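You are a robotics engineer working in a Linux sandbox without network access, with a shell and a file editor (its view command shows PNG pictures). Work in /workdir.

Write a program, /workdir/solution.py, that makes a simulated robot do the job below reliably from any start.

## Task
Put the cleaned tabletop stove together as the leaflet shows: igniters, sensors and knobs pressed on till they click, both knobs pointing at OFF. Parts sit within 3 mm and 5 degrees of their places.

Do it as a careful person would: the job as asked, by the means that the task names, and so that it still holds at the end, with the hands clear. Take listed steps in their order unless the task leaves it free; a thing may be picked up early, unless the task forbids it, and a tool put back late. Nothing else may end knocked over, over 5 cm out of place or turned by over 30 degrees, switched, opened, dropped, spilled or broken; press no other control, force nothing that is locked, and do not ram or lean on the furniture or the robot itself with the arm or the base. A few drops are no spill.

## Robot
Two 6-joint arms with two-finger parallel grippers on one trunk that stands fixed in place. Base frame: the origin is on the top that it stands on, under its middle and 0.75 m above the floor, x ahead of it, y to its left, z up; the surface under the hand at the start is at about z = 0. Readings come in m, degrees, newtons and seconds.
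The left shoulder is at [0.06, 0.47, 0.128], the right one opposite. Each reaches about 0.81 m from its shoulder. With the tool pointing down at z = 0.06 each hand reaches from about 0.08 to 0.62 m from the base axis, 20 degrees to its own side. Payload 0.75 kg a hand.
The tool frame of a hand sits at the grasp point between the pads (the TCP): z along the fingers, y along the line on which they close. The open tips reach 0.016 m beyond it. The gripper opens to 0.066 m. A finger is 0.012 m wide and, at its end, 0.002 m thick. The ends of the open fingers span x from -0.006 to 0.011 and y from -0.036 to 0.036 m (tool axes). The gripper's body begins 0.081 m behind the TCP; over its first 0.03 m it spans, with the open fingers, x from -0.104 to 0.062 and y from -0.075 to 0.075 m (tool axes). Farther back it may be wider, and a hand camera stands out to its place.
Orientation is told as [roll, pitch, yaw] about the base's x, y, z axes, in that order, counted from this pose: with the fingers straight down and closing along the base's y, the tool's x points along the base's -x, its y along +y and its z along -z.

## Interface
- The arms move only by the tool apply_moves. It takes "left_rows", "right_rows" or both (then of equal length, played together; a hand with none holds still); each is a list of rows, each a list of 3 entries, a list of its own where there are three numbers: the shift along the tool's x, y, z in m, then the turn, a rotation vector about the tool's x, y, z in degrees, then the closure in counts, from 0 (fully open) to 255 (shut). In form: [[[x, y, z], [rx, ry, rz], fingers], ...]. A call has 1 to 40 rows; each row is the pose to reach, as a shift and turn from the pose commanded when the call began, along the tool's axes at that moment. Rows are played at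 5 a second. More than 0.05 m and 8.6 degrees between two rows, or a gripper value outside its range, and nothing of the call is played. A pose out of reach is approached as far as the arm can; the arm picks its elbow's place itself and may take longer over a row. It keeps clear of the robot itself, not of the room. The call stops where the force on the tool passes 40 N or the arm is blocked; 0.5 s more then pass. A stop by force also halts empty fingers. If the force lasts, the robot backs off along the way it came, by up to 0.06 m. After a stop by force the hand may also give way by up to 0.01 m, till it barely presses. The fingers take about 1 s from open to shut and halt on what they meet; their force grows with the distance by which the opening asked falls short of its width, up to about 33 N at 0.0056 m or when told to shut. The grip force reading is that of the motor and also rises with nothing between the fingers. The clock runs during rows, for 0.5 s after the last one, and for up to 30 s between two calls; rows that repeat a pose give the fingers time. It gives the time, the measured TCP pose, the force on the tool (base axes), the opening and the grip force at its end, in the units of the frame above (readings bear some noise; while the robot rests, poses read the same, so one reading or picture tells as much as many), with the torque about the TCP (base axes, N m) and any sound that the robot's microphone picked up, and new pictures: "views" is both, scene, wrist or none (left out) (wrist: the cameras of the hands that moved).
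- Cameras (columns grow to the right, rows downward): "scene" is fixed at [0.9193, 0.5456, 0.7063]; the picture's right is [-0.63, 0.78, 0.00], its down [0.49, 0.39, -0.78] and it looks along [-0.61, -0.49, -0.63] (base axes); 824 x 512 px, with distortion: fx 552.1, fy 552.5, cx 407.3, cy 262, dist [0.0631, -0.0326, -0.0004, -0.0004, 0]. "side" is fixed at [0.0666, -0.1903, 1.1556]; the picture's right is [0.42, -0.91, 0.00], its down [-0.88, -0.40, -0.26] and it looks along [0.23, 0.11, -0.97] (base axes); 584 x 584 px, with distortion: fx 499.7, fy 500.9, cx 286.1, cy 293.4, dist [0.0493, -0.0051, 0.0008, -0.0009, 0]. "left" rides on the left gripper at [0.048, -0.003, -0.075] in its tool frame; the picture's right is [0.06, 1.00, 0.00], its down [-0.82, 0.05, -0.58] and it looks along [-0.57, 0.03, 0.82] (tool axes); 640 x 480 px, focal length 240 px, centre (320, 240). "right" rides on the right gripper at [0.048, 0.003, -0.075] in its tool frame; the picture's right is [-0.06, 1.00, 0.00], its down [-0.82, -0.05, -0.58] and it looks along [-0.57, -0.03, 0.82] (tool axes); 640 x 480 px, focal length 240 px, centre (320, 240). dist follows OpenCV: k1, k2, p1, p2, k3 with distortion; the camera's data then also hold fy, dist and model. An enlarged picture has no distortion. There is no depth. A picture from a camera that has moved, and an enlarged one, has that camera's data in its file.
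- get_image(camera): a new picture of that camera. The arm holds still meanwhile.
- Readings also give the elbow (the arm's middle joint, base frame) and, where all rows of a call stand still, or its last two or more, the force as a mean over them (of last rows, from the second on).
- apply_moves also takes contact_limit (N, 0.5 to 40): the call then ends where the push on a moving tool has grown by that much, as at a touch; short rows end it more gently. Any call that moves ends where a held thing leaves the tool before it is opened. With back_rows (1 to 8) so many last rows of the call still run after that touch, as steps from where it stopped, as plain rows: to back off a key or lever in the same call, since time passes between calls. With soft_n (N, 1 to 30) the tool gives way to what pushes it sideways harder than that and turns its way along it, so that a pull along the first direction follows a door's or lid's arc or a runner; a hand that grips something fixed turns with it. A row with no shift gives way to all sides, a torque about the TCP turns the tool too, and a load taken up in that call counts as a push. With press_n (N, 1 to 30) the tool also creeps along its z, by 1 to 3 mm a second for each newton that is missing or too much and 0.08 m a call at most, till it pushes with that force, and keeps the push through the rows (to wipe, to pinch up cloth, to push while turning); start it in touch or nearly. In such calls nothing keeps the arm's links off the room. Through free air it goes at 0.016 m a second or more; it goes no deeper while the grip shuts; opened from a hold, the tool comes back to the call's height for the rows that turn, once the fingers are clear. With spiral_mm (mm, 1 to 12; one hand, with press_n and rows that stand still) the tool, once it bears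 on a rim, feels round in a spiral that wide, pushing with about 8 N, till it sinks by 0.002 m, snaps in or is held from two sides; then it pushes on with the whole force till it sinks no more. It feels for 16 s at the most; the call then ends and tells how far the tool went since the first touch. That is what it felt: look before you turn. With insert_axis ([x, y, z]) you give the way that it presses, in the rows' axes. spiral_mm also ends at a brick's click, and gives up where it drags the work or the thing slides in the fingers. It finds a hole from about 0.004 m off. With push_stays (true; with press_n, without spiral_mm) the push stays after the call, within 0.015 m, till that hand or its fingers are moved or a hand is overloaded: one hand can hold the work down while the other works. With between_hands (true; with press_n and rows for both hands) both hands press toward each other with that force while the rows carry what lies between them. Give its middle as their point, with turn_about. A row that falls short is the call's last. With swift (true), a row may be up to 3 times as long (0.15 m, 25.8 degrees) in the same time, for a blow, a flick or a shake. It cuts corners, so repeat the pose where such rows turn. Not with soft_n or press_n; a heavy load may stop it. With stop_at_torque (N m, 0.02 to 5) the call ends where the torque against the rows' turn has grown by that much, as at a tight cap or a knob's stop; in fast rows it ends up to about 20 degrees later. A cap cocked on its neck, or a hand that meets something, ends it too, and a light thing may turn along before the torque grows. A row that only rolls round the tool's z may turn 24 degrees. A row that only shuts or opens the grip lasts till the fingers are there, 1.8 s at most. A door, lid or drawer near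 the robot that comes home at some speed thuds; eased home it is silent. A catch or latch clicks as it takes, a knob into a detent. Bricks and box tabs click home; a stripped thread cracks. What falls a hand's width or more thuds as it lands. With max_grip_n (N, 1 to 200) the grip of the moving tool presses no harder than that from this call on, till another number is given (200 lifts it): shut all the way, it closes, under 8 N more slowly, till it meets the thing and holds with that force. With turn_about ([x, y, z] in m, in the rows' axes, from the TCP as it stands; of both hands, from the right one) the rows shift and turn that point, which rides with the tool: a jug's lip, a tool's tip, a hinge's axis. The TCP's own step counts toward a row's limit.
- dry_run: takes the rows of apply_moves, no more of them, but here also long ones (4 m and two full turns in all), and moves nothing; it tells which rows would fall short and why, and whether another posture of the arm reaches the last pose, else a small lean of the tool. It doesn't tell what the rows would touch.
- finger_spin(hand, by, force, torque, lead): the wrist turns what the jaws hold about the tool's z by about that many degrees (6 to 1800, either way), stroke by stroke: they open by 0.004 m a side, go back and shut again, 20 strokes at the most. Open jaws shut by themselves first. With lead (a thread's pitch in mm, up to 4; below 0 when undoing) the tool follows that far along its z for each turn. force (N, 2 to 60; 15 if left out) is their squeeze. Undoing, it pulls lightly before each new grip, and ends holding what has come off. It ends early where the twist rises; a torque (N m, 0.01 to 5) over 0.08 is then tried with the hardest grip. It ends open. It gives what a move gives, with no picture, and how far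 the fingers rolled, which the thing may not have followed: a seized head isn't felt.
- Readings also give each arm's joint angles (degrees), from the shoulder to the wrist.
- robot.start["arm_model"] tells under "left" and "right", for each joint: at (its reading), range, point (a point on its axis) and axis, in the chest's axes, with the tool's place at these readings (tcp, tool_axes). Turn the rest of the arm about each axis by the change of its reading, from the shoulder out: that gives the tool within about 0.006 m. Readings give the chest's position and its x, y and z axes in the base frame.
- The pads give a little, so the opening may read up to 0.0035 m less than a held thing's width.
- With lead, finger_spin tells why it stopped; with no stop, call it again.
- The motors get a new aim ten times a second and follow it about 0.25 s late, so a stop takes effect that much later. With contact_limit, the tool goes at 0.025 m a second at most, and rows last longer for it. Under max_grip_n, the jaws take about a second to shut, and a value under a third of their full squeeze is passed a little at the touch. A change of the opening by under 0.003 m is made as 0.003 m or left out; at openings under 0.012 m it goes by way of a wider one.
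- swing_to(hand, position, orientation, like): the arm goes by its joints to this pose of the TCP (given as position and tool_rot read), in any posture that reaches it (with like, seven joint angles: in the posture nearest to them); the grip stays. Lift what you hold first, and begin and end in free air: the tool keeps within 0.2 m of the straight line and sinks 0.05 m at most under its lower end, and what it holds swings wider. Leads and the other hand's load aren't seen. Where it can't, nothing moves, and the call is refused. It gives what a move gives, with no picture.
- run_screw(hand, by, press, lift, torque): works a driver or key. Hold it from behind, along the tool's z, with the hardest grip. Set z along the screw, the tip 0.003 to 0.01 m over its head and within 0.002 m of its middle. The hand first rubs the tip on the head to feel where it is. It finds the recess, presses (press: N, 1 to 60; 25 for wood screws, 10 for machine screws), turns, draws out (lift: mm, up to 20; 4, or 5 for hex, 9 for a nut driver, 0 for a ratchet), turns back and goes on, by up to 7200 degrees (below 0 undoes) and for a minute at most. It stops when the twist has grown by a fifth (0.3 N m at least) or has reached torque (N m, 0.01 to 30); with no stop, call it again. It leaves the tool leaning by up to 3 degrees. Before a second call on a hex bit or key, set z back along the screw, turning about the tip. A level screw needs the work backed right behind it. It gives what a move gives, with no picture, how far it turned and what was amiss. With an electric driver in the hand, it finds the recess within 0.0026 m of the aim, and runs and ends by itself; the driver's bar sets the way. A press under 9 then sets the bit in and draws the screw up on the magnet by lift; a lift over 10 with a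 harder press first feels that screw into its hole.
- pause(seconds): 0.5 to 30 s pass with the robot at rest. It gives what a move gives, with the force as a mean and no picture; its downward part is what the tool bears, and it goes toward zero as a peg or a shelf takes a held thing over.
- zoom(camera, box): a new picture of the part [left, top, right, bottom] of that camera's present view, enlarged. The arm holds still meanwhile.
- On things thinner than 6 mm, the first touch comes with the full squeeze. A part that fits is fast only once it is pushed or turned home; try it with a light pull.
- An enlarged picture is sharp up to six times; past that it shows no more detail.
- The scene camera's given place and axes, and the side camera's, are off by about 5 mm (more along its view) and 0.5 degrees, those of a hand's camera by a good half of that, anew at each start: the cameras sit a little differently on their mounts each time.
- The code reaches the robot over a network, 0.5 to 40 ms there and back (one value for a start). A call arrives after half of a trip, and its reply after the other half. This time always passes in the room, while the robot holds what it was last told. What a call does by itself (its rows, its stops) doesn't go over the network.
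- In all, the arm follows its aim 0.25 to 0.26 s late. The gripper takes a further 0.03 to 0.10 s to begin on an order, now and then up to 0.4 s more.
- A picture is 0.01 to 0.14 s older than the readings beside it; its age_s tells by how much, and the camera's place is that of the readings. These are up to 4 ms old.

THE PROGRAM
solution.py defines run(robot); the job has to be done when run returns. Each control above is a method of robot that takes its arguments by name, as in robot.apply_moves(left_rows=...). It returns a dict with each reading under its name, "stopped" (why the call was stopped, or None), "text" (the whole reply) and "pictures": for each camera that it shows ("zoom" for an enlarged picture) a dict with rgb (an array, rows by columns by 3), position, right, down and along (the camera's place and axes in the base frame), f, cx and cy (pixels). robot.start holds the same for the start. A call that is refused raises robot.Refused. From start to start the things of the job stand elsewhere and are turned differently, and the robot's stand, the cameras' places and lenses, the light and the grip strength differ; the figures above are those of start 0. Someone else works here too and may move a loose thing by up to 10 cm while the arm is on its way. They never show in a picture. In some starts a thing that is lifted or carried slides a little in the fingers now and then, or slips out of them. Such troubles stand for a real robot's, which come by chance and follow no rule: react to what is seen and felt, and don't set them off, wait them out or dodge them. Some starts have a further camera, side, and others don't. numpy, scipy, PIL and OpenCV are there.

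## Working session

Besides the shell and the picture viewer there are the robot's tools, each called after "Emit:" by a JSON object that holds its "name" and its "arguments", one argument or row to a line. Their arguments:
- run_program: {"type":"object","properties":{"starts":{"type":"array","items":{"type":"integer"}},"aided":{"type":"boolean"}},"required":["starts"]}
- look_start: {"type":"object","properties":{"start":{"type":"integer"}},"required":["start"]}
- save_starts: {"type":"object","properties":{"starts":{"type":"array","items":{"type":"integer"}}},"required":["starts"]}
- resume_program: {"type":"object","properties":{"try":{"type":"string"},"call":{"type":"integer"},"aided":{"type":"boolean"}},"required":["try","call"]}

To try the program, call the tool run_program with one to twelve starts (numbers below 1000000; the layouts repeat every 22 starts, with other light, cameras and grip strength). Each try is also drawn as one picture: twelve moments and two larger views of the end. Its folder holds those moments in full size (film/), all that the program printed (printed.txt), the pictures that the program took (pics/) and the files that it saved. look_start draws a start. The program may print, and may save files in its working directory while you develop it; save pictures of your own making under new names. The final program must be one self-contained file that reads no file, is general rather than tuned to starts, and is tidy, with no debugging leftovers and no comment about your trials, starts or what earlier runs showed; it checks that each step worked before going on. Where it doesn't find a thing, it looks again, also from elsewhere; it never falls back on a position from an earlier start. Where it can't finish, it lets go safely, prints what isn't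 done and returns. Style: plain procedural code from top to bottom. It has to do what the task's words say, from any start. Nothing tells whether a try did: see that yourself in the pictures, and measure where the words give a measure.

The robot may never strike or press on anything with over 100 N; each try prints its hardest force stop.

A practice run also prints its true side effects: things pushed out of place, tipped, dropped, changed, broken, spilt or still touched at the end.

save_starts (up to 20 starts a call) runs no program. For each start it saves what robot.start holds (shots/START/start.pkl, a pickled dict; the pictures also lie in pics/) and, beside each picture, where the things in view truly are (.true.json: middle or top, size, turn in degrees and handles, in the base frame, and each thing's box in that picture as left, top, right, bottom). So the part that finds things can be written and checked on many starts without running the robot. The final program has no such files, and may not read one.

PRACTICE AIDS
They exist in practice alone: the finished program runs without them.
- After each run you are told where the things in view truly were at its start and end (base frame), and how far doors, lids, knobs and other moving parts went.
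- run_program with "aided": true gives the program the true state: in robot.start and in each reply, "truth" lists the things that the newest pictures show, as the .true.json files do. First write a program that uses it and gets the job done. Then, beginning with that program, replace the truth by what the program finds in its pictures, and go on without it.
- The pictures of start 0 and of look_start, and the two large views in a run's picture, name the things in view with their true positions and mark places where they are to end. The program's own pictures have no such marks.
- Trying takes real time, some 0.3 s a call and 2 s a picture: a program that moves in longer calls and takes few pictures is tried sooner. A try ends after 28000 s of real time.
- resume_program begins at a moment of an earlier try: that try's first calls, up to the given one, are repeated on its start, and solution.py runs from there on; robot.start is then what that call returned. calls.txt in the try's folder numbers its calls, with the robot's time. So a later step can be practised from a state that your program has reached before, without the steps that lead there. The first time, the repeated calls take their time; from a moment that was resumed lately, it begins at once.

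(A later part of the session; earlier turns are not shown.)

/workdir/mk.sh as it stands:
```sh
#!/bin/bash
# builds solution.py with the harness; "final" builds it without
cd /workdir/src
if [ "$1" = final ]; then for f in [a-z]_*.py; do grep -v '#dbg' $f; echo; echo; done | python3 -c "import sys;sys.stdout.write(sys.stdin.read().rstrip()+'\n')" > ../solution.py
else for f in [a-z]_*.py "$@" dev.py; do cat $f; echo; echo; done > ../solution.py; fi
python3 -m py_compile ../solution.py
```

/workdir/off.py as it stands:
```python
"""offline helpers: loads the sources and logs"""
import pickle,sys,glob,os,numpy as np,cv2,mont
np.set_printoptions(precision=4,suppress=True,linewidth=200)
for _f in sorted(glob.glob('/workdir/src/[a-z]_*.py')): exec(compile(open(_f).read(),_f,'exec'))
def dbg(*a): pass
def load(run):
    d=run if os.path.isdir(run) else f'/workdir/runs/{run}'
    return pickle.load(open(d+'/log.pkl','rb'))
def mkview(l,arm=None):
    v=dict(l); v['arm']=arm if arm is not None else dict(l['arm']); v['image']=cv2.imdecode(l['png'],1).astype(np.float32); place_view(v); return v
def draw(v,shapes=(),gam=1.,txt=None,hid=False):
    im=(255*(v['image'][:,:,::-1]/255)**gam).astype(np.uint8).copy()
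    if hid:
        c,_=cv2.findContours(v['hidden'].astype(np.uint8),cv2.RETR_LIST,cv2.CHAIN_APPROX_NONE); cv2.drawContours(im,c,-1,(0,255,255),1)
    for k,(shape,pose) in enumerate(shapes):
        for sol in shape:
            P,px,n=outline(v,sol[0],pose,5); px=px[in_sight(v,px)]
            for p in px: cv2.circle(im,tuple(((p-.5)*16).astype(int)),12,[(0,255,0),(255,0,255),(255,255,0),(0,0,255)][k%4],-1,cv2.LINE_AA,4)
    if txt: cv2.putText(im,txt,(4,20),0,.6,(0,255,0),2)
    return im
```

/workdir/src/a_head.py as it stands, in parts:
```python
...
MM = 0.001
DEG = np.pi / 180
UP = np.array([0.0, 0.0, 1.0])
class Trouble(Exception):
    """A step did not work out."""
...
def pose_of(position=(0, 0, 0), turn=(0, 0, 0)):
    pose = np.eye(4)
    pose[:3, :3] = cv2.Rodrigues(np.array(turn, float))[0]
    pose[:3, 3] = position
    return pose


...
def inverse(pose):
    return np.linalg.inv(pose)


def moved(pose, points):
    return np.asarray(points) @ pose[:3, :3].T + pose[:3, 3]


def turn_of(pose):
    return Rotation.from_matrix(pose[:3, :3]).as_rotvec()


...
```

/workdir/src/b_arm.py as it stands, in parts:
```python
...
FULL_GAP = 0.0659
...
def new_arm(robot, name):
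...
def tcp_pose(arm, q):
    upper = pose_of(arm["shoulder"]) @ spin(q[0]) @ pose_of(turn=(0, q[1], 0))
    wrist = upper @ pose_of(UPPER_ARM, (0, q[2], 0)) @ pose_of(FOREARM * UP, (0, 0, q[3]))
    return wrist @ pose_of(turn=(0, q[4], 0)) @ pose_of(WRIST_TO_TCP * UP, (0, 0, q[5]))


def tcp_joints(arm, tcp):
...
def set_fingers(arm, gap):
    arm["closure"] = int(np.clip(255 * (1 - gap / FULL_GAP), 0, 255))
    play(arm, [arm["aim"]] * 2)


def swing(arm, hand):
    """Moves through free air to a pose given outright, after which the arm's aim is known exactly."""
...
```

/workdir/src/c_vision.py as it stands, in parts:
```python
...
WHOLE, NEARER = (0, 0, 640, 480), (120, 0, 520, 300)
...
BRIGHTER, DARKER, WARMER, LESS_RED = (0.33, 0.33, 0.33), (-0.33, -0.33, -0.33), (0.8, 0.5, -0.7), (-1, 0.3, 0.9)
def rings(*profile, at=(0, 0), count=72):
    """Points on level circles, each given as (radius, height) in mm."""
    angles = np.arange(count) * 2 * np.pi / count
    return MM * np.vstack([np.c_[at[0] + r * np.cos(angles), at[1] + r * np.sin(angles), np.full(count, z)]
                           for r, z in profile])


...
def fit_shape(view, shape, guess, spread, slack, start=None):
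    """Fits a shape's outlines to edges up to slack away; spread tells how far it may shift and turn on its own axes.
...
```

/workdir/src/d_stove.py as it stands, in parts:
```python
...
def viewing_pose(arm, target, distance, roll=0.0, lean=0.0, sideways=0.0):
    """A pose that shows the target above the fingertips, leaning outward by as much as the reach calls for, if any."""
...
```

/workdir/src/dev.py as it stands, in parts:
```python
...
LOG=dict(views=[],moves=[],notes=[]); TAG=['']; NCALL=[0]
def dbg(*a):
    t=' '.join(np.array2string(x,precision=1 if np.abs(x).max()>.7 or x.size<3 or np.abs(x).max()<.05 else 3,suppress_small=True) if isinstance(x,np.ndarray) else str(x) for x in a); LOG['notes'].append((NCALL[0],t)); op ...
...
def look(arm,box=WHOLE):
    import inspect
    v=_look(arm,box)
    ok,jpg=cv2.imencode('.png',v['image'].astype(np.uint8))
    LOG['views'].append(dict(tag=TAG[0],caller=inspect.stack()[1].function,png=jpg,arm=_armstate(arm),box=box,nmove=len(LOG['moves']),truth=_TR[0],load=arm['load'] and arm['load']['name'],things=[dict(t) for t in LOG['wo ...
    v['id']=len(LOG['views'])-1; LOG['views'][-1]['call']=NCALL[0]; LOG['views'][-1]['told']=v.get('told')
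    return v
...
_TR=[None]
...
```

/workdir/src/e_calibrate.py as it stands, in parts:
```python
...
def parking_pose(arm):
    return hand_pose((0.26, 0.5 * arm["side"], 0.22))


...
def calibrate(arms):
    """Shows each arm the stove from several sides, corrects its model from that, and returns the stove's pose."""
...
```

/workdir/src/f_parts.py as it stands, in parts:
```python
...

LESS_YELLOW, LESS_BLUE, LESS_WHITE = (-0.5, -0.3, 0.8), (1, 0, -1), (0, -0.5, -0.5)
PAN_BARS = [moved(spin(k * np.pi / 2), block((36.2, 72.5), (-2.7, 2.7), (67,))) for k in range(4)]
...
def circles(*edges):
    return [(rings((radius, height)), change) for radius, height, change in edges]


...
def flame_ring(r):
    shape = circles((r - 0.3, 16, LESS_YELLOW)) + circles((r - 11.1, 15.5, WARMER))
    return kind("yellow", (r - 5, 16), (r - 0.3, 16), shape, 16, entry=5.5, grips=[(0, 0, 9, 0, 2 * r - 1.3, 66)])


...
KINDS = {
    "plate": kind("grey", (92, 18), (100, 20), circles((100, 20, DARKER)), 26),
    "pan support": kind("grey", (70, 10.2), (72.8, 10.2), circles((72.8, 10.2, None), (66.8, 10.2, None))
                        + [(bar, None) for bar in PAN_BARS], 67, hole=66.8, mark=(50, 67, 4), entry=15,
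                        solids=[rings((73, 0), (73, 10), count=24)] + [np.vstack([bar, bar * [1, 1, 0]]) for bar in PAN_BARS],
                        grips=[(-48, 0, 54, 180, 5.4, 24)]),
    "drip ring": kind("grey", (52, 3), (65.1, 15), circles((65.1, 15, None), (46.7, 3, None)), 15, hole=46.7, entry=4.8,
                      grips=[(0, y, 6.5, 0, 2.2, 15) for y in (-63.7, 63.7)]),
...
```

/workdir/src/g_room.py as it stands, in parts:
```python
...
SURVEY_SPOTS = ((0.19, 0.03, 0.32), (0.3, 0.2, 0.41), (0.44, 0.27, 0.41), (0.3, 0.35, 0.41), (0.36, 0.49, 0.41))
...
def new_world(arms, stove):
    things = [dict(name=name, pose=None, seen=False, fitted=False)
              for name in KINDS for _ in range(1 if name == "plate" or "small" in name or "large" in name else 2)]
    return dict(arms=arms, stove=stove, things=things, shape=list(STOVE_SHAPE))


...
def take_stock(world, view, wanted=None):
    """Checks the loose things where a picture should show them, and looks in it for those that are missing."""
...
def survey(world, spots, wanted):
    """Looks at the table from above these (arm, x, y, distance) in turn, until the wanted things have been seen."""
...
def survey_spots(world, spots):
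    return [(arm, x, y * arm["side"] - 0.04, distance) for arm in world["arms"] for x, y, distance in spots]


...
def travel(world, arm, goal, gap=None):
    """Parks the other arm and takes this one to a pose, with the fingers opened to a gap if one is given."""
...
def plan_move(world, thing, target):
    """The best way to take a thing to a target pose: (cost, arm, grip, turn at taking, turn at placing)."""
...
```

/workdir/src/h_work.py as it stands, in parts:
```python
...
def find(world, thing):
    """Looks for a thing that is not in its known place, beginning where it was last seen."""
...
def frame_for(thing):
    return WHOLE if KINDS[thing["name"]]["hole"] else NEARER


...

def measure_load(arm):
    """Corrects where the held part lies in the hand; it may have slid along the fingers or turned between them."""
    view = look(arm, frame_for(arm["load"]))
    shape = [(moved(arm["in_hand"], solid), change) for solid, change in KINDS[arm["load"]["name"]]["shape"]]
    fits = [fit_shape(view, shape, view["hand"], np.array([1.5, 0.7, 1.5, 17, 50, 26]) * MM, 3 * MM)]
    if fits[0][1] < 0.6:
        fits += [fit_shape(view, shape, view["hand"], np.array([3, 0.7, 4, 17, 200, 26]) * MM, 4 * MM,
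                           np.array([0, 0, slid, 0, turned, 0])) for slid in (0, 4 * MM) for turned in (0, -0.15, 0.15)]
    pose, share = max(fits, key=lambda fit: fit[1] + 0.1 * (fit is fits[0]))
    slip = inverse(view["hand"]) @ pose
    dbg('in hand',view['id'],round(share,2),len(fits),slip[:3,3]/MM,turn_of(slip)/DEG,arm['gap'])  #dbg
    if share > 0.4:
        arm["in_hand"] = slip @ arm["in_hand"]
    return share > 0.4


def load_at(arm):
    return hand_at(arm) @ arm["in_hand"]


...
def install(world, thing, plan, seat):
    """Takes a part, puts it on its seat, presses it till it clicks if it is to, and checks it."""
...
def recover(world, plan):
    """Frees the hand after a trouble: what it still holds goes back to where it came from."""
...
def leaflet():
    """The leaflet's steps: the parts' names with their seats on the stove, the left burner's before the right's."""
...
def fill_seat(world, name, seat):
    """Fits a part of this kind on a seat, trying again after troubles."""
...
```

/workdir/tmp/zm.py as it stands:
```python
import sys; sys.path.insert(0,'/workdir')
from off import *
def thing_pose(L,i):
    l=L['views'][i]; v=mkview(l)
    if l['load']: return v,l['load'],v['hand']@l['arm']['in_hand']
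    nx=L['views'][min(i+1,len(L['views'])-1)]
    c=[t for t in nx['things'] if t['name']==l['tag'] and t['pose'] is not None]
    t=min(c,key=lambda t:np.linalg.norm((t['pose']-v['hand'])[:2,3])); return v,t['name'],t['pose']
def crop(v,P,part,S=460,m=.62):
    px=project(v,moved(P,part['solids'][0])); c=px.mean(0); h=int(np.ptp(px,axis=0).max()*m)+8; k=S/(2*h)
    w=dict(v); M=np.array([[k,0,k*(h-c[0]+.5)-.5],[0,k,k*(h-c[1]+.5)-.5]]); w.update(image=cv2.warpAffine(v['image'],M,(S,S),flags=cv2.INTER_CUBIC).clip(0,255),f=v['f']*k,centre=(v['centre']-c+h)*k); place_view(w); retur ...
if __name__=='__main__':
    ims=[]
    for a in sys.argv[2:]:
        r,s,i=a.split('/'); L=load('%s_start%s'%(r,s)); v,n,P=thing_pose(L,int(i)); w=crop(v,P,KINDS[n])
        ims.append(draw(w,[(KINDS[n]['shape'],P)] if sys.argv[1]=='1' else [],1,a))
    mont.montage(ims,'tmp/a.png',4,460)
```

View /workdir/tmp/a.png

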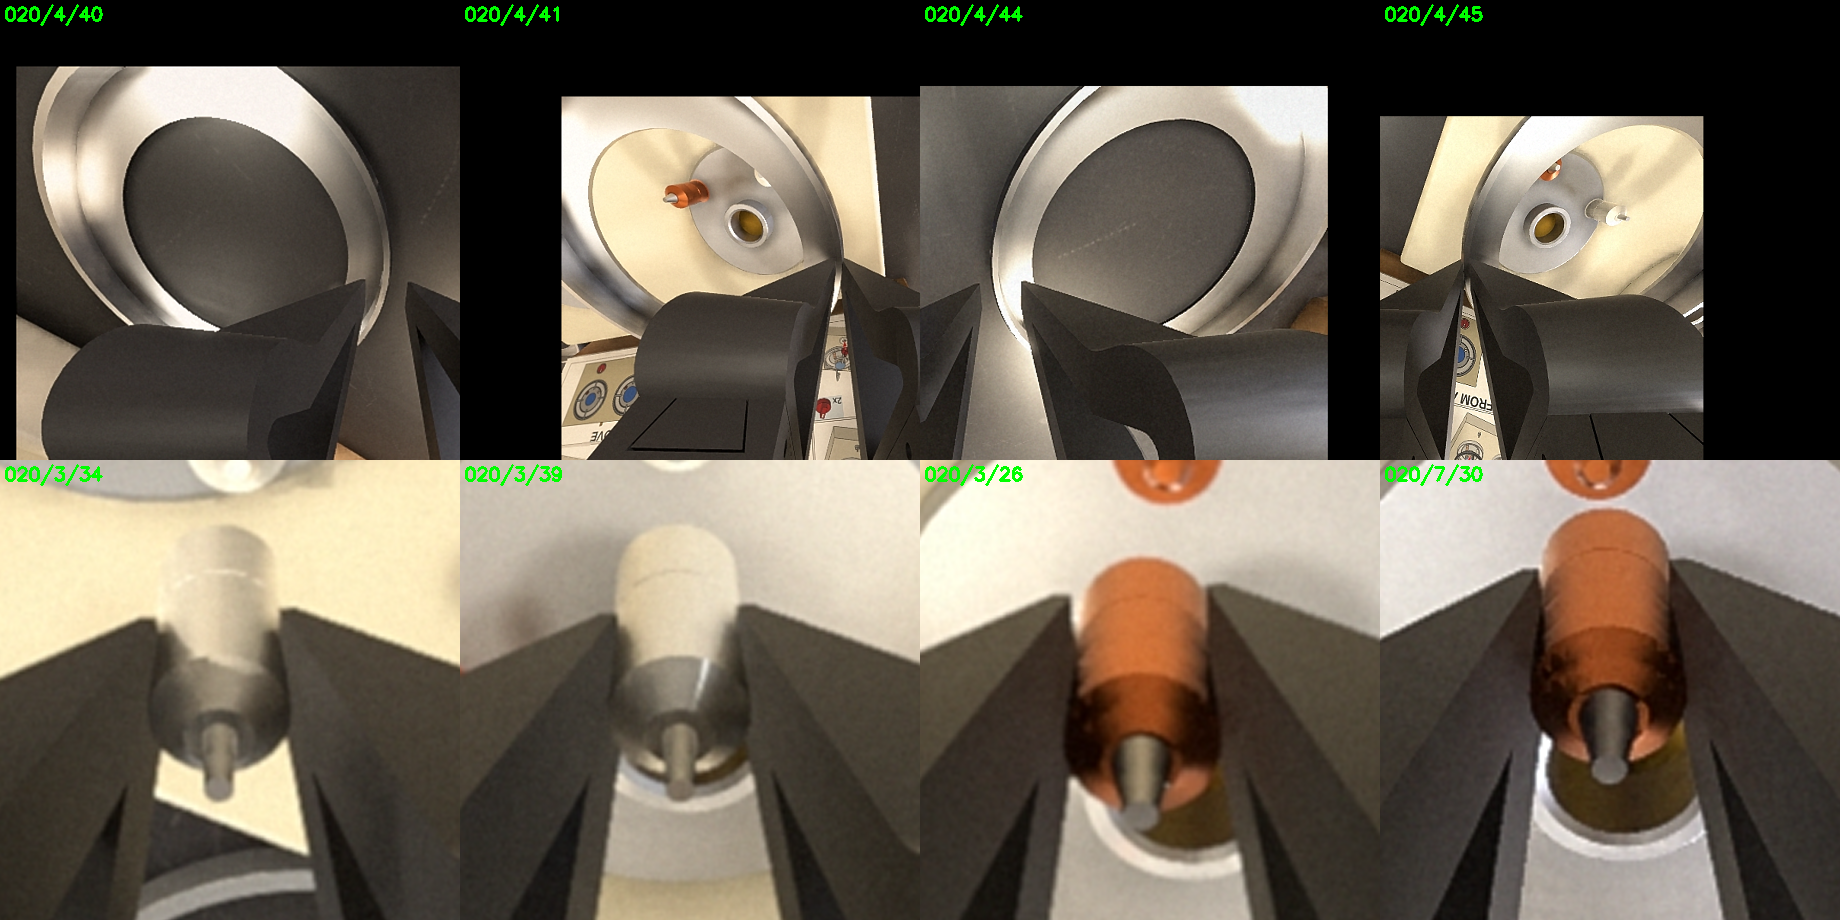

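View /workdir/tmp/b.png

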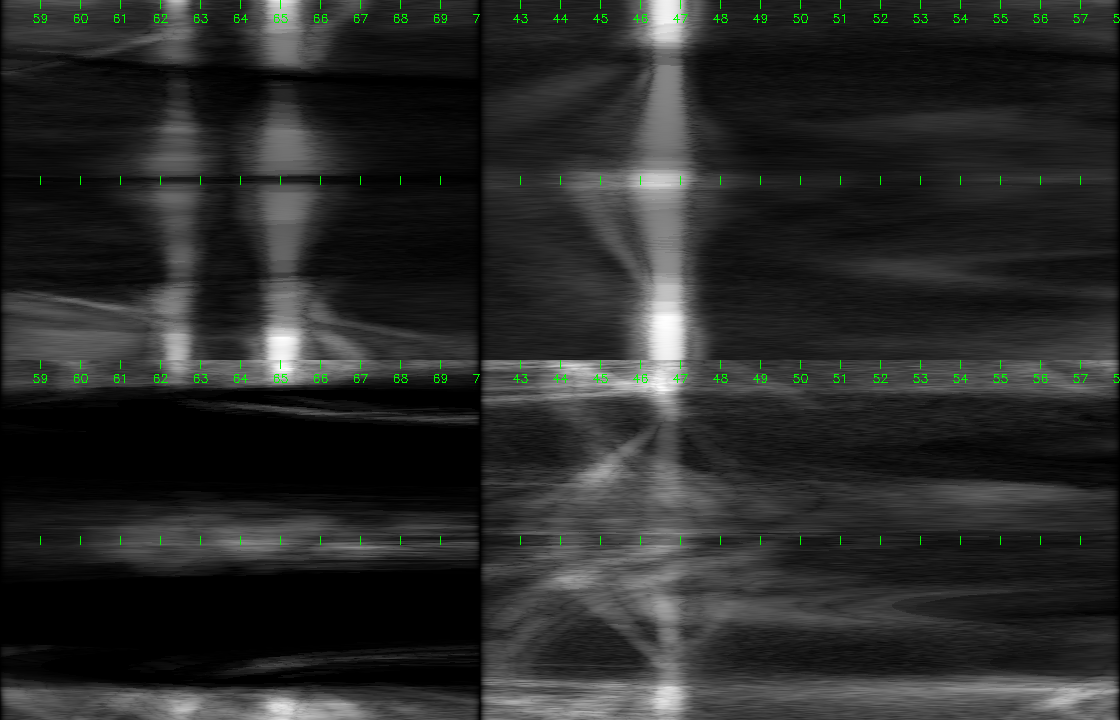

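```bash
cd /workdir && cat > tmp/ml.py <<'E'
import sys; sys.path.insert(0,'/workdir'); sys.path.insert(0,'/workdir/tmp')
from off import *
import collections,re,time
def nums(s): return [float(x) for x in re.findall(r'-?\d+\.?\d*(?:e-?\d+)?',s)]
def new(v,shape):
    fits=[]
    for x,z,t in itertools.product((0,-2,2),(0,1.5,3,5),(0,-6,6)):
        P,s=fit_shape(v,shape,v['hand'],np.r_[np.array([1.5,.8,ZS])*MM,np.array([1,2.5,1.5])*DEG],1.5*MM,np.array([x*MM,0,z*MM,0,t*DEG,0])) if MODE==0 else fit_shape(v,shape,v['hand']@pose_of((x*MM,0,z*MM),(0,t*DEG,0)),np.r_[np.array([1.2,.8,ZS])*MM,np.array([1,2.,1.5])*DEG],1.5*MM)
        sl=inverse(v['hand'])@P
        fits.append((s-.015*abs(sl[0,3])/MM-.03*abs(sl[2,3])/MM-.008*abs(turn_of(sl)[1])/DEG,s,sl))
    return max(fits,key=lambda f:f[0])[1:]
MODE=int(sys.argv[2]); ZS=float(sys.argv[3])
res=collections.defaultdict(list)
for d in sorted(glob.glob('runs/%s*'%sys.argv[1])):
    L=load(d); V=L['views']; N=[t for c,t in L['notes']]
    for i,l in enumerate(V):
        if not(l['caller']=='measure_load' and V[i-1]['caller']=='take'): continue
        if len(sys.argv)>4 and not any(k in l['tag'] for k in sys.argv[4].split(',')): continue
        v=mkview(l); shape=[(moved(l['arm']['in_hand'],s),c) for s,c in KINDS[l['load']]['shape']]
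        s,sl=new(v,shape)
        k=next(k for k,t in enumerate(N) if t.startswith('in hand %d '%i)); old=nums(N[k])
        r=next((nums(t) for t in N[k:k+30] if t.startswith('rests')),None)
        if r is None: continue
        o=l['arm']['in_hand'][:3,3]; osl=pose_of(np.array(old[3:6])*MM,np.array(old[6:9])*DEG); up=l['arm']['in_hand'][:3,2]
        dd=(moved(sl,o)-moved(osl,o))/MM; d0=(o-moved(osl,o))/MM
        res[l['load']].append((d.split('start')[1],i,s,sl[:3,3]/MM,turn_of(sl)/DEG,r[2],r[2]+dd@up,r[2]+d0@up,np.linalg.norm(dd-(dd@up)*up)))
for n,r in res.items():
    A=np.array([x[5:8] for x in r]); ok=A[:,0]<6.5; X=np.array([np.r_[x[3],x[4]] for x in r])
    print('%-18s share %.2f min %.2f'%(n,np.mean([x[2] for x in r]),min(x[2] for x in r)),'rest old/new/none',A[ok].mean(0).round(1),A[ok].std(0).round(2),'slip',X.mean(0).round(1),X.std(0).round(1))
    for x in r:
        if x[5]>6.5 or abs(x[3][2])>1.8 or abs(x[4][1])>3.5 or x[8]>1.5 or x[2]<.55: print('      ',x[0],x[1],round(x[2],2),x[3].round(1),x[4].round(1),'rest',np.round(x[5:8],1),'moved %.1f'%x[8])
E
sed -i 's/circles((65.1, 15, None), (46.7, 3, None))/circles((65.1, 15, None), (62.5, 15, None), (46.7, 3, None))/' src/f_parts.py; time python3 tmp/ml.py 020 1 .6
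```

```text
flame sensor       share 0.80 min 0.70 rest old/new/none [2.2 2.3 2.9] [0.77 0.64 0.63] slip [-0.2  0.1  0.6  0.  -0.2 -0. ] [1.5 0.8 0.4 0.2 0.3 0.1]
       11 25 0.88 [-0.1  0.9  0.8] [ 0.  -0.4 -0.1] rest [ 9.4  9.5 10.2] moved 0.1
       16 28 0.77 [-2.3 -1.8  2. ] [-0.2 -0.2 -0.2] rest [3.9 1.6 3.7] moved 0.7
igniter            share 0.76 min 0.68 rest old/new/none [3.1 3.1 4.2] [0.86 1.   1.07] slip [-0.2  0.   1.   0.1 -0.1 -0. ] [0.6 0.7 0.5 0.4 1.5 0.1]
       3 34 0.69 [ 0.2 -1.3  0.9] [ 0.7 -0.6 -0.1] rest [ 9.3 11.9 12.8] moved 1.7
       3 39 0.8 [-0.1 -0.9  0.9] [-0.1 -1.5 -0.1] rest [5.2 1.4 2.3] moved 1.7
       4 37 0.68 [-0.8  0.8  1.8] [-0.1  0.3  0.1] rest [3.1 1.6 3.5] moved 0.3
       5 42 0.69 [-0.3 -0.6 -0.1] [ 0.4  6.  -0.4] rest [11.8 10.3 10. ] moved 0.7
       5 47 0.69 [0.2 0.6 0.6] [ 0.1 -0.8 -0.1] rest [10.2 10.9 11.5] moved 0.3
       6 34 0.76 [-0.4  1.   0.5] [-0.2 -0.5 -0. ] rest [ 9.5  9.6 10. ] moved 0.1
drip ring          share 0.73 min 0.37 rest old/new/none [-0.8 -0.2  0.1] [1.45 0.99 0.7 ] slip [-0.9  0.1  0.3  0.2  0.  -0.2] [1.4 0.6 0.5 0.5 1.6 0.9]
       1 48 0.51 [-2.5 -0.9 -0. ] [-0.6  3.7  0.8] rest [-2.6 -0.3 -0.8] moved 1.0
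       11 46 0.37 [-1.9  0.6  0.2] [ 0.5 -3.7  0.6] rest [-2.5 -0.2  0.5] moved 2.6
       2 47 0.74 [1.5 1.  2.1] [ 0.4  0.  -1.9] rest [-0.6 -1.4  1. ] moved 0.5
       5 53 0.48 [-2.5  0.3  0.8] [-0.3 -0.9 -0.8] rest [-2.  -1.7 -0.6] moved 0.3
       6 49 0.47 [-0.6  0.9  0.6] [ 0.4 -1.7  0.5] rest [-2.4 -1.5 -0.4] moved 1.4
       7 46 0.55 [-2.4 -0.1  0.7] [-0.4  4.1  0.9] rest [-3.7 -0.5 -0.3] moved 1.1
large burner base  share 0.87 min 0.81 rest old/new/none [-0.8  0.2  0.1] [0.61 0.22 0.21] slip [-0.9  0.2  0.2  0.2 -0.2 -0.1] [1.2 0.4 0.4 0.3 0.5 0.4]
       1 52 0.87 [-1.2  0.2  0.3] [-0.  -0.4  0.2] rest [11.7 15.5 15.5] moved 2.2
       13 50 0.93 [-1.2  1.2  0. ] [ 0.2 -0.1  0. ] rest [12.9 16.2 15.7] moved 2.5
       2 51 0.88 [ 0.8  0.6 -0.4] [ 0.6 -0.7 -0.1] rest [-1.5  0.5  0.3] moved 1.8
       3 51 0.81 [-0.8  0.5  0.4] [-0.   0.5  0.3] rest [12.4 15.9 15.9] moved 3.2
       6 53 0.87 [ 0.1  0.3 -0.2] [ 0.3  0.2 -0.9] rest [-1.2  0.4  0.3] moved 1.7
       7 50 0.95 [-1.  -0.2  0.4] [ 0.1 -0.2 -0. ] rest [11.9 15.6 15.5] moved 2.8
       9 52 0.84 [-3.9  0.4  1.2] [ 0.  -0.7 -0. ] rest [13.1 16.2 15. ] moved 4.1
small burner base  share 0.86 min 0.83 rest old/new/none [0.  0.3 0.4] [0.4  0.41 0.33] slip [ 0.1  0.1  0.1 -0.5 -0.1 -0.1] [0.4 0.7 0.2 0.7 0.7 0.3]
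large flame ring   share 0.85 min 0.76 rest old/new/none [-0.6 -0.6 -0.2] [0.42 0.41 0.48] slip [-0.6  0.1  0.7  0.  -0.3 -0.1] [0.5 0.4 0.5 0.2 0.5 0.2]
small flame ring   share 0.63 min 0.52 rest old/new/none [-0.1 -0.2  0.3] [0.96 0.55 0.45] slip [-0.1  0.2  0.6 -0.2 -0.6  0. ] [0.4 0.7 0.3 0.3 0.9 0.2]
       1 69 0.52 [ 0.4 -0.9  0.1] [ 0.1  0.5 -0.4] rest [-0.9 -0.5 -0.4] moved 0.4
       3 71 0.54 [ 0.1 -0.9  1. ] [-0.6 -0.6  0. ] rest [-1.5 -1.1 -0.1] moved 0.5
       6 65 0.53 [-0.5  1.   0.4] [ 0.1 -0.1  0.4] rest [2.2 0.5 0.9] moved 1.3
large burner cap   share 0.97 min 0.91 rest old/new/none [-0.1 -0.   0.6] [0.41 0.37 1.26] slip [-0.2 -0.   0.7  0.1 -0.1  0.1] [0.3 0.3 1.  0.3 0.7 0.5]
       7 67 0.99 [0.7 0.1 3.4] [ 0.5  1.7 -0.2] rest [0.6 0.6 4. ] moved 0.1
small burner cap   share 0.96 min 0.94 rest old/new/none [-0.5 -0.3  0. ] [0.54 0.47 0.35] slip [ 0.1  0.2  0.4 -0.2 -0.4 -0.3] [0.4 0.7 0.2 0.2 0.4 0.4]
pan support        share 0.78 min 0.68 rest old/new/none [-1.1 -1.3 -0.4] [1.3  1.43 0.79] slip [-0.1 -0.1  0.1 -0.2 -0.9  0. ] [0.4 0.8 0.3 0.3 1.6 0.2]
       5 85 0.77 [-0.7 -0.9  0.1] [-0.1 -5.5 -0.1] rest [-5.2 -5.2 -0.7] moved 0.0
       7 75 0.68 [ 0.2 -0.3  0.2] [-0.1 -5.2  0.2] rest [-0.9 -3.8  0.4] moved 2.8
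bezel              share 0.91 min 0.78 rest old/new/none [-0.3 -0.3  0.1] [0.66 0.53 0.4 ] slip [-0.7 -0.1  0.6  0.   0.1  0. ] [1.6 0.7 0.4 0.5 0.5 0.3]
knob               share 0.92 min 0.88 rest old/new/none [1.3 1.4 2.1] [0.32 0.4  0.88] slip [-0.4 -0.1  0.7  0.   0.3 -0.1] [0.9 0.7 0.7 0.2 0.4 0.3]
       11 90 0.92 [-0.3 -0.1  3.2] [-0.  -0.2 -0.3] rest [1.5 2.  5.2] moved 0.0
       3 99 0.92 [-3.1 -0.9  0.6] [ 0.5 -0.  -0.5] rest [10.5 10.6 11.6] moved 0.0
real	0m56.976s
user	0m56.785s
sys	0m0.167s
```

```bash
cd /workdir && cat > tmp/var.py <<'E'
import sys; sys.path.insert(0,'/workdir'); sys.path.insert(0,'/workdir/tmp')
from off import *
from zm import thing_pose
D=[]
for d in sorted(glob.glob('runs/020*')):
    L=load(d); V=L['views']
    for i,l in enumerate(V):
        if 'flame ring' not in l['tag']: continue
        k='m' if l['caller']=='measure_load' and V[i-1]['caller']=='take' else 't' if l['caller']=='take' and i+1<len(V) and V[i+1]['caller']=='measure_load' else 'c' if l['caller']=='check' else None
        if k: D.append((k,)+thing_pose(L,i))
VAR={'old':lambda r:circles((r - 0.3, 16, LESS_YELLOW),(r - 11.1, 15.5, WARMER)),
'a':lambda r:circles((r - 0.3, 16, LESS_YELLOW),(r - 11.2, 14.5, None),(r-10.2,16,None)),
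'b':lambda r:[(rings((r,15.2),(r-.8,16),(r,5.5)),LESS_YELLOW)]+circles((r - 11.2, 14.5, None),(r-10.2,16,None)),
'c':lambda r:[(rings((r,15.2),(r-.8,16),(r,5.5)),LESS_YELLOW)]+circles((r-10.2,16,None)),
'd':lambda r:circles((r - 0.3, 16, None),(r-10.2,16,None)),
'e':lambda r:circles((r - 0.3, 15.6, LESS_YELLOW),(r-10.2,16,None)),
'f':lambda r:circles((r - 0.3, 15.6, None),(r-11.1,14.7,None)),
'g':lambda r:circles((r - 0.3, 15.6, None),(r-11.1,14.7,None),(r-10.2,16,None)),
}
for n,f in VAR.items():
    o=[]
    for size,r in(('large',28),('small',22)):
        for kk in 'tmc':
            S=[fit_shape(v,f(r),P,[2*MM,2*MM,.5*MM,.01,.01,1e-6],2*MM)[1] for k,v,nm,P in D if k==kk and size in nm]
            o.append('%s%s %.2f/%.2f'%(size[0],kk,np.mean(S),min(S)))
    print('%-4s'%n,*o)
E
python3 tmp/var.py
```

```text
old  lt 0.82/0.63 lm 0.84/0.75 lc 0.77/0.60 st 0.89/0.68 sm 0.62/0.53 sc 0.85/0.68
a    lt 0.82/0.72 lm 0.81/0.75 lc 0.81/0.69 st 0.89/0.79 sm 0.78/0.71 sc 0.90/0.82
b    lt 0.72/0.58 lm 0.85/0.81 lc 0.84/0.77 st 0.79/0.67 sm 0.72/0.65 sc 0.79/0.69
c    lt 0.71/0.58 lm 0.85/0.79 lc 0.86/0.77 st 0.79/0.71 sm 0.68/0.62 sc 0.80/0.77
d    lt 0.88/0.83 lm 0.92/0.86 lc 0.89/0.83 st 0.95/0.89 sm 0.84/0.80 sc 0.89/0.86
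e    lt 0.89/0.67 lm 0.89/0.82 lc 0.90/0.78 st 0.94/0.81 sm 0.72/0.63 sc 0.96/0.85
f    lt 0.89/0.76 lm 0.87/0.82 lc 0.82/0.78 st 0.89/0.84 sm 0.84/0.75 sc 0.81/0.73
g    lt 0.91/0.82 lm 0.85/0.83 lc 0.84/0.80 st 0.90/0.86 sm 0.82/0.77 sc 0.83/0.80
```

```bash
cd /workdir && grep -l 'left the tool' runs/*/dbg.txt; f=$(grep -l 'left the tool' runs/020*/dbg.txt | head -1); grep -n -B12 -A8 'left the tool' $f | head -40; python3 - "$f" <<'E'
import sys; from off import *
import os
L=load(os.path.dirname(sys.argv[1]))
k=next(i for i,m in enumerate(L['moves']) if m['reply'].get('stopped'))
for m in L['moves'][k-2:k+3]:
    r=m['reply']; n=m['name']; print(m['call'],r['clock'],r[n+'_position'],r[n+'_finger_gap'],r.get('stopped'),r.get('heard'))
E
```

```text
runs/020_start2/dbg.txt
138-279   sink [-0.4 -0.6 14.3] 3.1
139-280   sink [-0.3 -0.8 14. ] 7.5
140-281   sink [-1.  -1.4  8.2] 0.6
141-282   sink [-1.  -1.5  3.9] 1.0
142-283   sink [-0.9 -1.6  1.5] 1.0
143-284   sink [-0.7 -1.3  0.1] 4.3
144-285   sink [-0.6 -1.3  0. ] 10.6
145-286 rests [-0.5 -1.3  0. ] 10.8 1.7
146-290 check 56 0.92 [ 1.1  0.9 -0.7] [0.031 0.057 0.   ]
147-290 == large flame ring left 1.1 pitch -16 [0.353 0.27  0.002]
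148-299 lowered 3 [ 0.03  -0.187  0.356] [ 0.8 -0.1  0.2]
149-300 gap 0.0551 0.0547 31.4
150:301    reply: stopped in row 13 (left hand): the held thing left the tool; the commanded pose is now the measured one thud []
151:301 TROUBLE large flame ring stopped in row 13 (left hand): the held thing left the tool; the commanded pose is now the measured one
152-306 lost large flame ring 59 0.0 [0.356 0.27  0.002]
153-306 found large flame ring 59 1.0 [0.407 0.174 0.   ]
154-306 == large flame ring left 1.1 pitch -16 [0.407 0.174 0.   ]
155-314 lowered 4 [-0.3   -0.137 -0.157] [ 0.318 -0.017  0.12 ]
156-315 gap 0.0548 0.0547 30.8
157-317 in hand 62 0.86 1 [0.27  0.266 0.324] [-0.05  -0.226  0.119] 0.0548
158-322 lowered 5 [ 0.474  0.558 -0.191] [ 0.453  0.457 -0.119]
159-323   sink [0.1 0.7 5.8] 0.3
299 508.9 [0.3427, 0.2726, 0.0229] 0.0657 None None
300 510.4 [0.3431, 0.2725, 0.0227] 0.0551 None None
301 513.9 [0.4137, 0.1261, 0.1436] 0.0 stopped in row 13 (left hand): the held thing left the tool; the commanded pose is now the measured one thud
302 514.8 [0.4146, 0.1253, 0.1454] 0.0 None None
303 516.6 [0.4145, 0.1249, 0.1461] 0.066 None None
```

```bash
cd /workdir && python3 - <<'E'
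p='src/f_parts.py'; s=open(p).read()
s=s.replace("shape = circles((r - 0.3, 16, LESS_YELLOW)) + circles((r - 11.1, 15.5, WARMER))","shape = circles((r - 0.3, 16, None), (r - 10.2, 16, None))")
s=s.replace("LESS_YELLOW, LESS_BLUE, LESS_WHITE = (-0.5, -0.3, 0.8), (1, 0, -1), (0, -0.5, -0.5)","LESS_BLUE, LESS_WHITE = (1, 0, -1), (0, -0.5, -0.5)")
open(p,'w').write(s)
p='src/h_work.py'; s=open(p).read()
old=s[s.index('def measure_load'):s.index('def load_at')]
new='''def measure_load(arm):
    """Corrects where the held part lies in the hand; it may have slid along the fingers or turned between them."""
    view = look(arm, frame_for(arm["load"]))
    shape = [(moved(arm["in_hand"], solid), change) for solid, change in KINDS[arm["load"]["name"]]["shape"]]
    spread = [1.2 * MM, 0.8 * MM, 0.6 * MM, 1 * DEG, 2 * DEG, 1.5 * DEG]
    best, slip = 0.45, np.eye(4)
    for x, z, turn in itertools.product((0, -2, 2), (0, 1.5, 3, 5), (0, -6, 6)):
        guess = view["hand"] @ pose_of((x * MM, 0, z * MM), (0, turn * DEG, 0))
        pose, share = fit_shape(view, shape, guess, spread, 1.5 * MM)
        change = inverse(view["hand"]) @ pose
        merit = share - np.abs([change[0, 3] / MM, change[2, 3] / MM, turn_of(change)[1] / DEG]) @ (0.015, 0.03, 0.008)
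        if merit > best and share > 0.58:
            best, slip = merit, change
    dbg('in hand',view['id'],round(best,2),1,slip[:3,3]/MM,turn_of(slip)/DEG,arm['gap'])  #dbg
    arm["in_hand"] = slip @ arm["in_hand"]


'''
s=s.replace(old,new)
open(p,'w').write(s)
E
cat > src/exp6.py <<'E'
# experiment: drop every part once on its way, note how it lands, go on whatever happens
RNG=[None]; ARMED=[False]
_order=order
def order(arm,control,**kw):
    import inspect
    key=arm['name']+'_rows'
    if ARMED[0] and arm['load'] and control=='apply_moves' and any(f.function=='carry' for f in inspect.stack()[:5]):
        ARMED[0]=False
        rows=kw[key]; k=int(RNG[0].integers(3,len(rows))); rows=[list(r) for r in (rows+rows[-1:]*2)[:k+2]]
        for r in rows[k:]: r[2]=max(0,int(255*(1-(arm['gap']+.012)/FULL_GAP)))
        before=tcp_pose(arm,arm['aim']); _order(arm,control,**{key:rows},views='none')
        arm['aim']=tcp_joints(arm,before@pose_of(rows[-1][0],np.array(rows[-1][1])*DEG))
        dbg('DROP',arm['load']['name'],k,len(kw[key]),load_at(arm)[:3,3],'from',arm['load']['pose'][:3,3])
        set_fingers(arm,0)
        raise Trouble('the held thing left the tool')
    _order(arm,control,**kw)
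def run(robot):
    RNG[0]=np.random.default_rng(int(abs(robot.start['left_position'][0]*1e5)+abs(robot.start['right_position'][1]*1e7)))
    arms = [new_arm(robot, name) for name in ("left", "right")]
    for arm in arms: swing(arm, parking_pose(arm))
    world = new_world(arms, calibrate(arms)); LOG['world']=world
    survey(world, survey_spots(world, SURVEY_SPOTS), world["things"])
    for name,seat in [(name, seat) for name, places in leaflet() for seat in places]:
        TAG[0]=name; seat=world['stove']@seat
        things=[t for t in world['things'] if t['name']==name and not t['fitted']]
        try:
            for t in things: find(world,t)
            thing=max(things,key=lambda t:t['pose'][1,3]); plan=plan_move(world,thing,seat); arm=plan['arm']
            ARMED[0]=RNG[0].random()<.5
            try: install(world,thing,plan,seat); continue
            except Trouble as t:
                dbg('TROUBLE',name,t); at=load_at(arm)[:3,3] if arm['load'] else None; ARMED[0]=False
                recover(world,plan)
            if at is not None:
                for dist,lean in((.24,0),(.22,20)):
                    hand=viewing_pose(arm,(at[0],at[1],.04),dist,0,lean*DEG)
                    if hand is not None:
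                        travel(world,arm,hand,FULL_GAP); v=look(arm,WHOLE); T=[(t['name'],t['centre'],t['tilt'],t['yaw']) for t in (_TR[0] or []) if name.split()[-1] in t['name']]
                        v=look(arm,NEARER); take_stock(world,v)
                dbg('LANDED',name,v['id'],thing['seen'],T)
            if thing['seen']: fill_seat(world,name,seat)
            else: thing.update(fitted=True,pose=pose_of((at[0],at[1],.06*(abs(at[1]-world['stove'][1,3])<.19))))
        except Trouble as t:
            dbg('GAVE UP',name,t)
            if things: things[0]['fitted']=True
E
./mk.sh exp6.py
```

```text
(no output)
```

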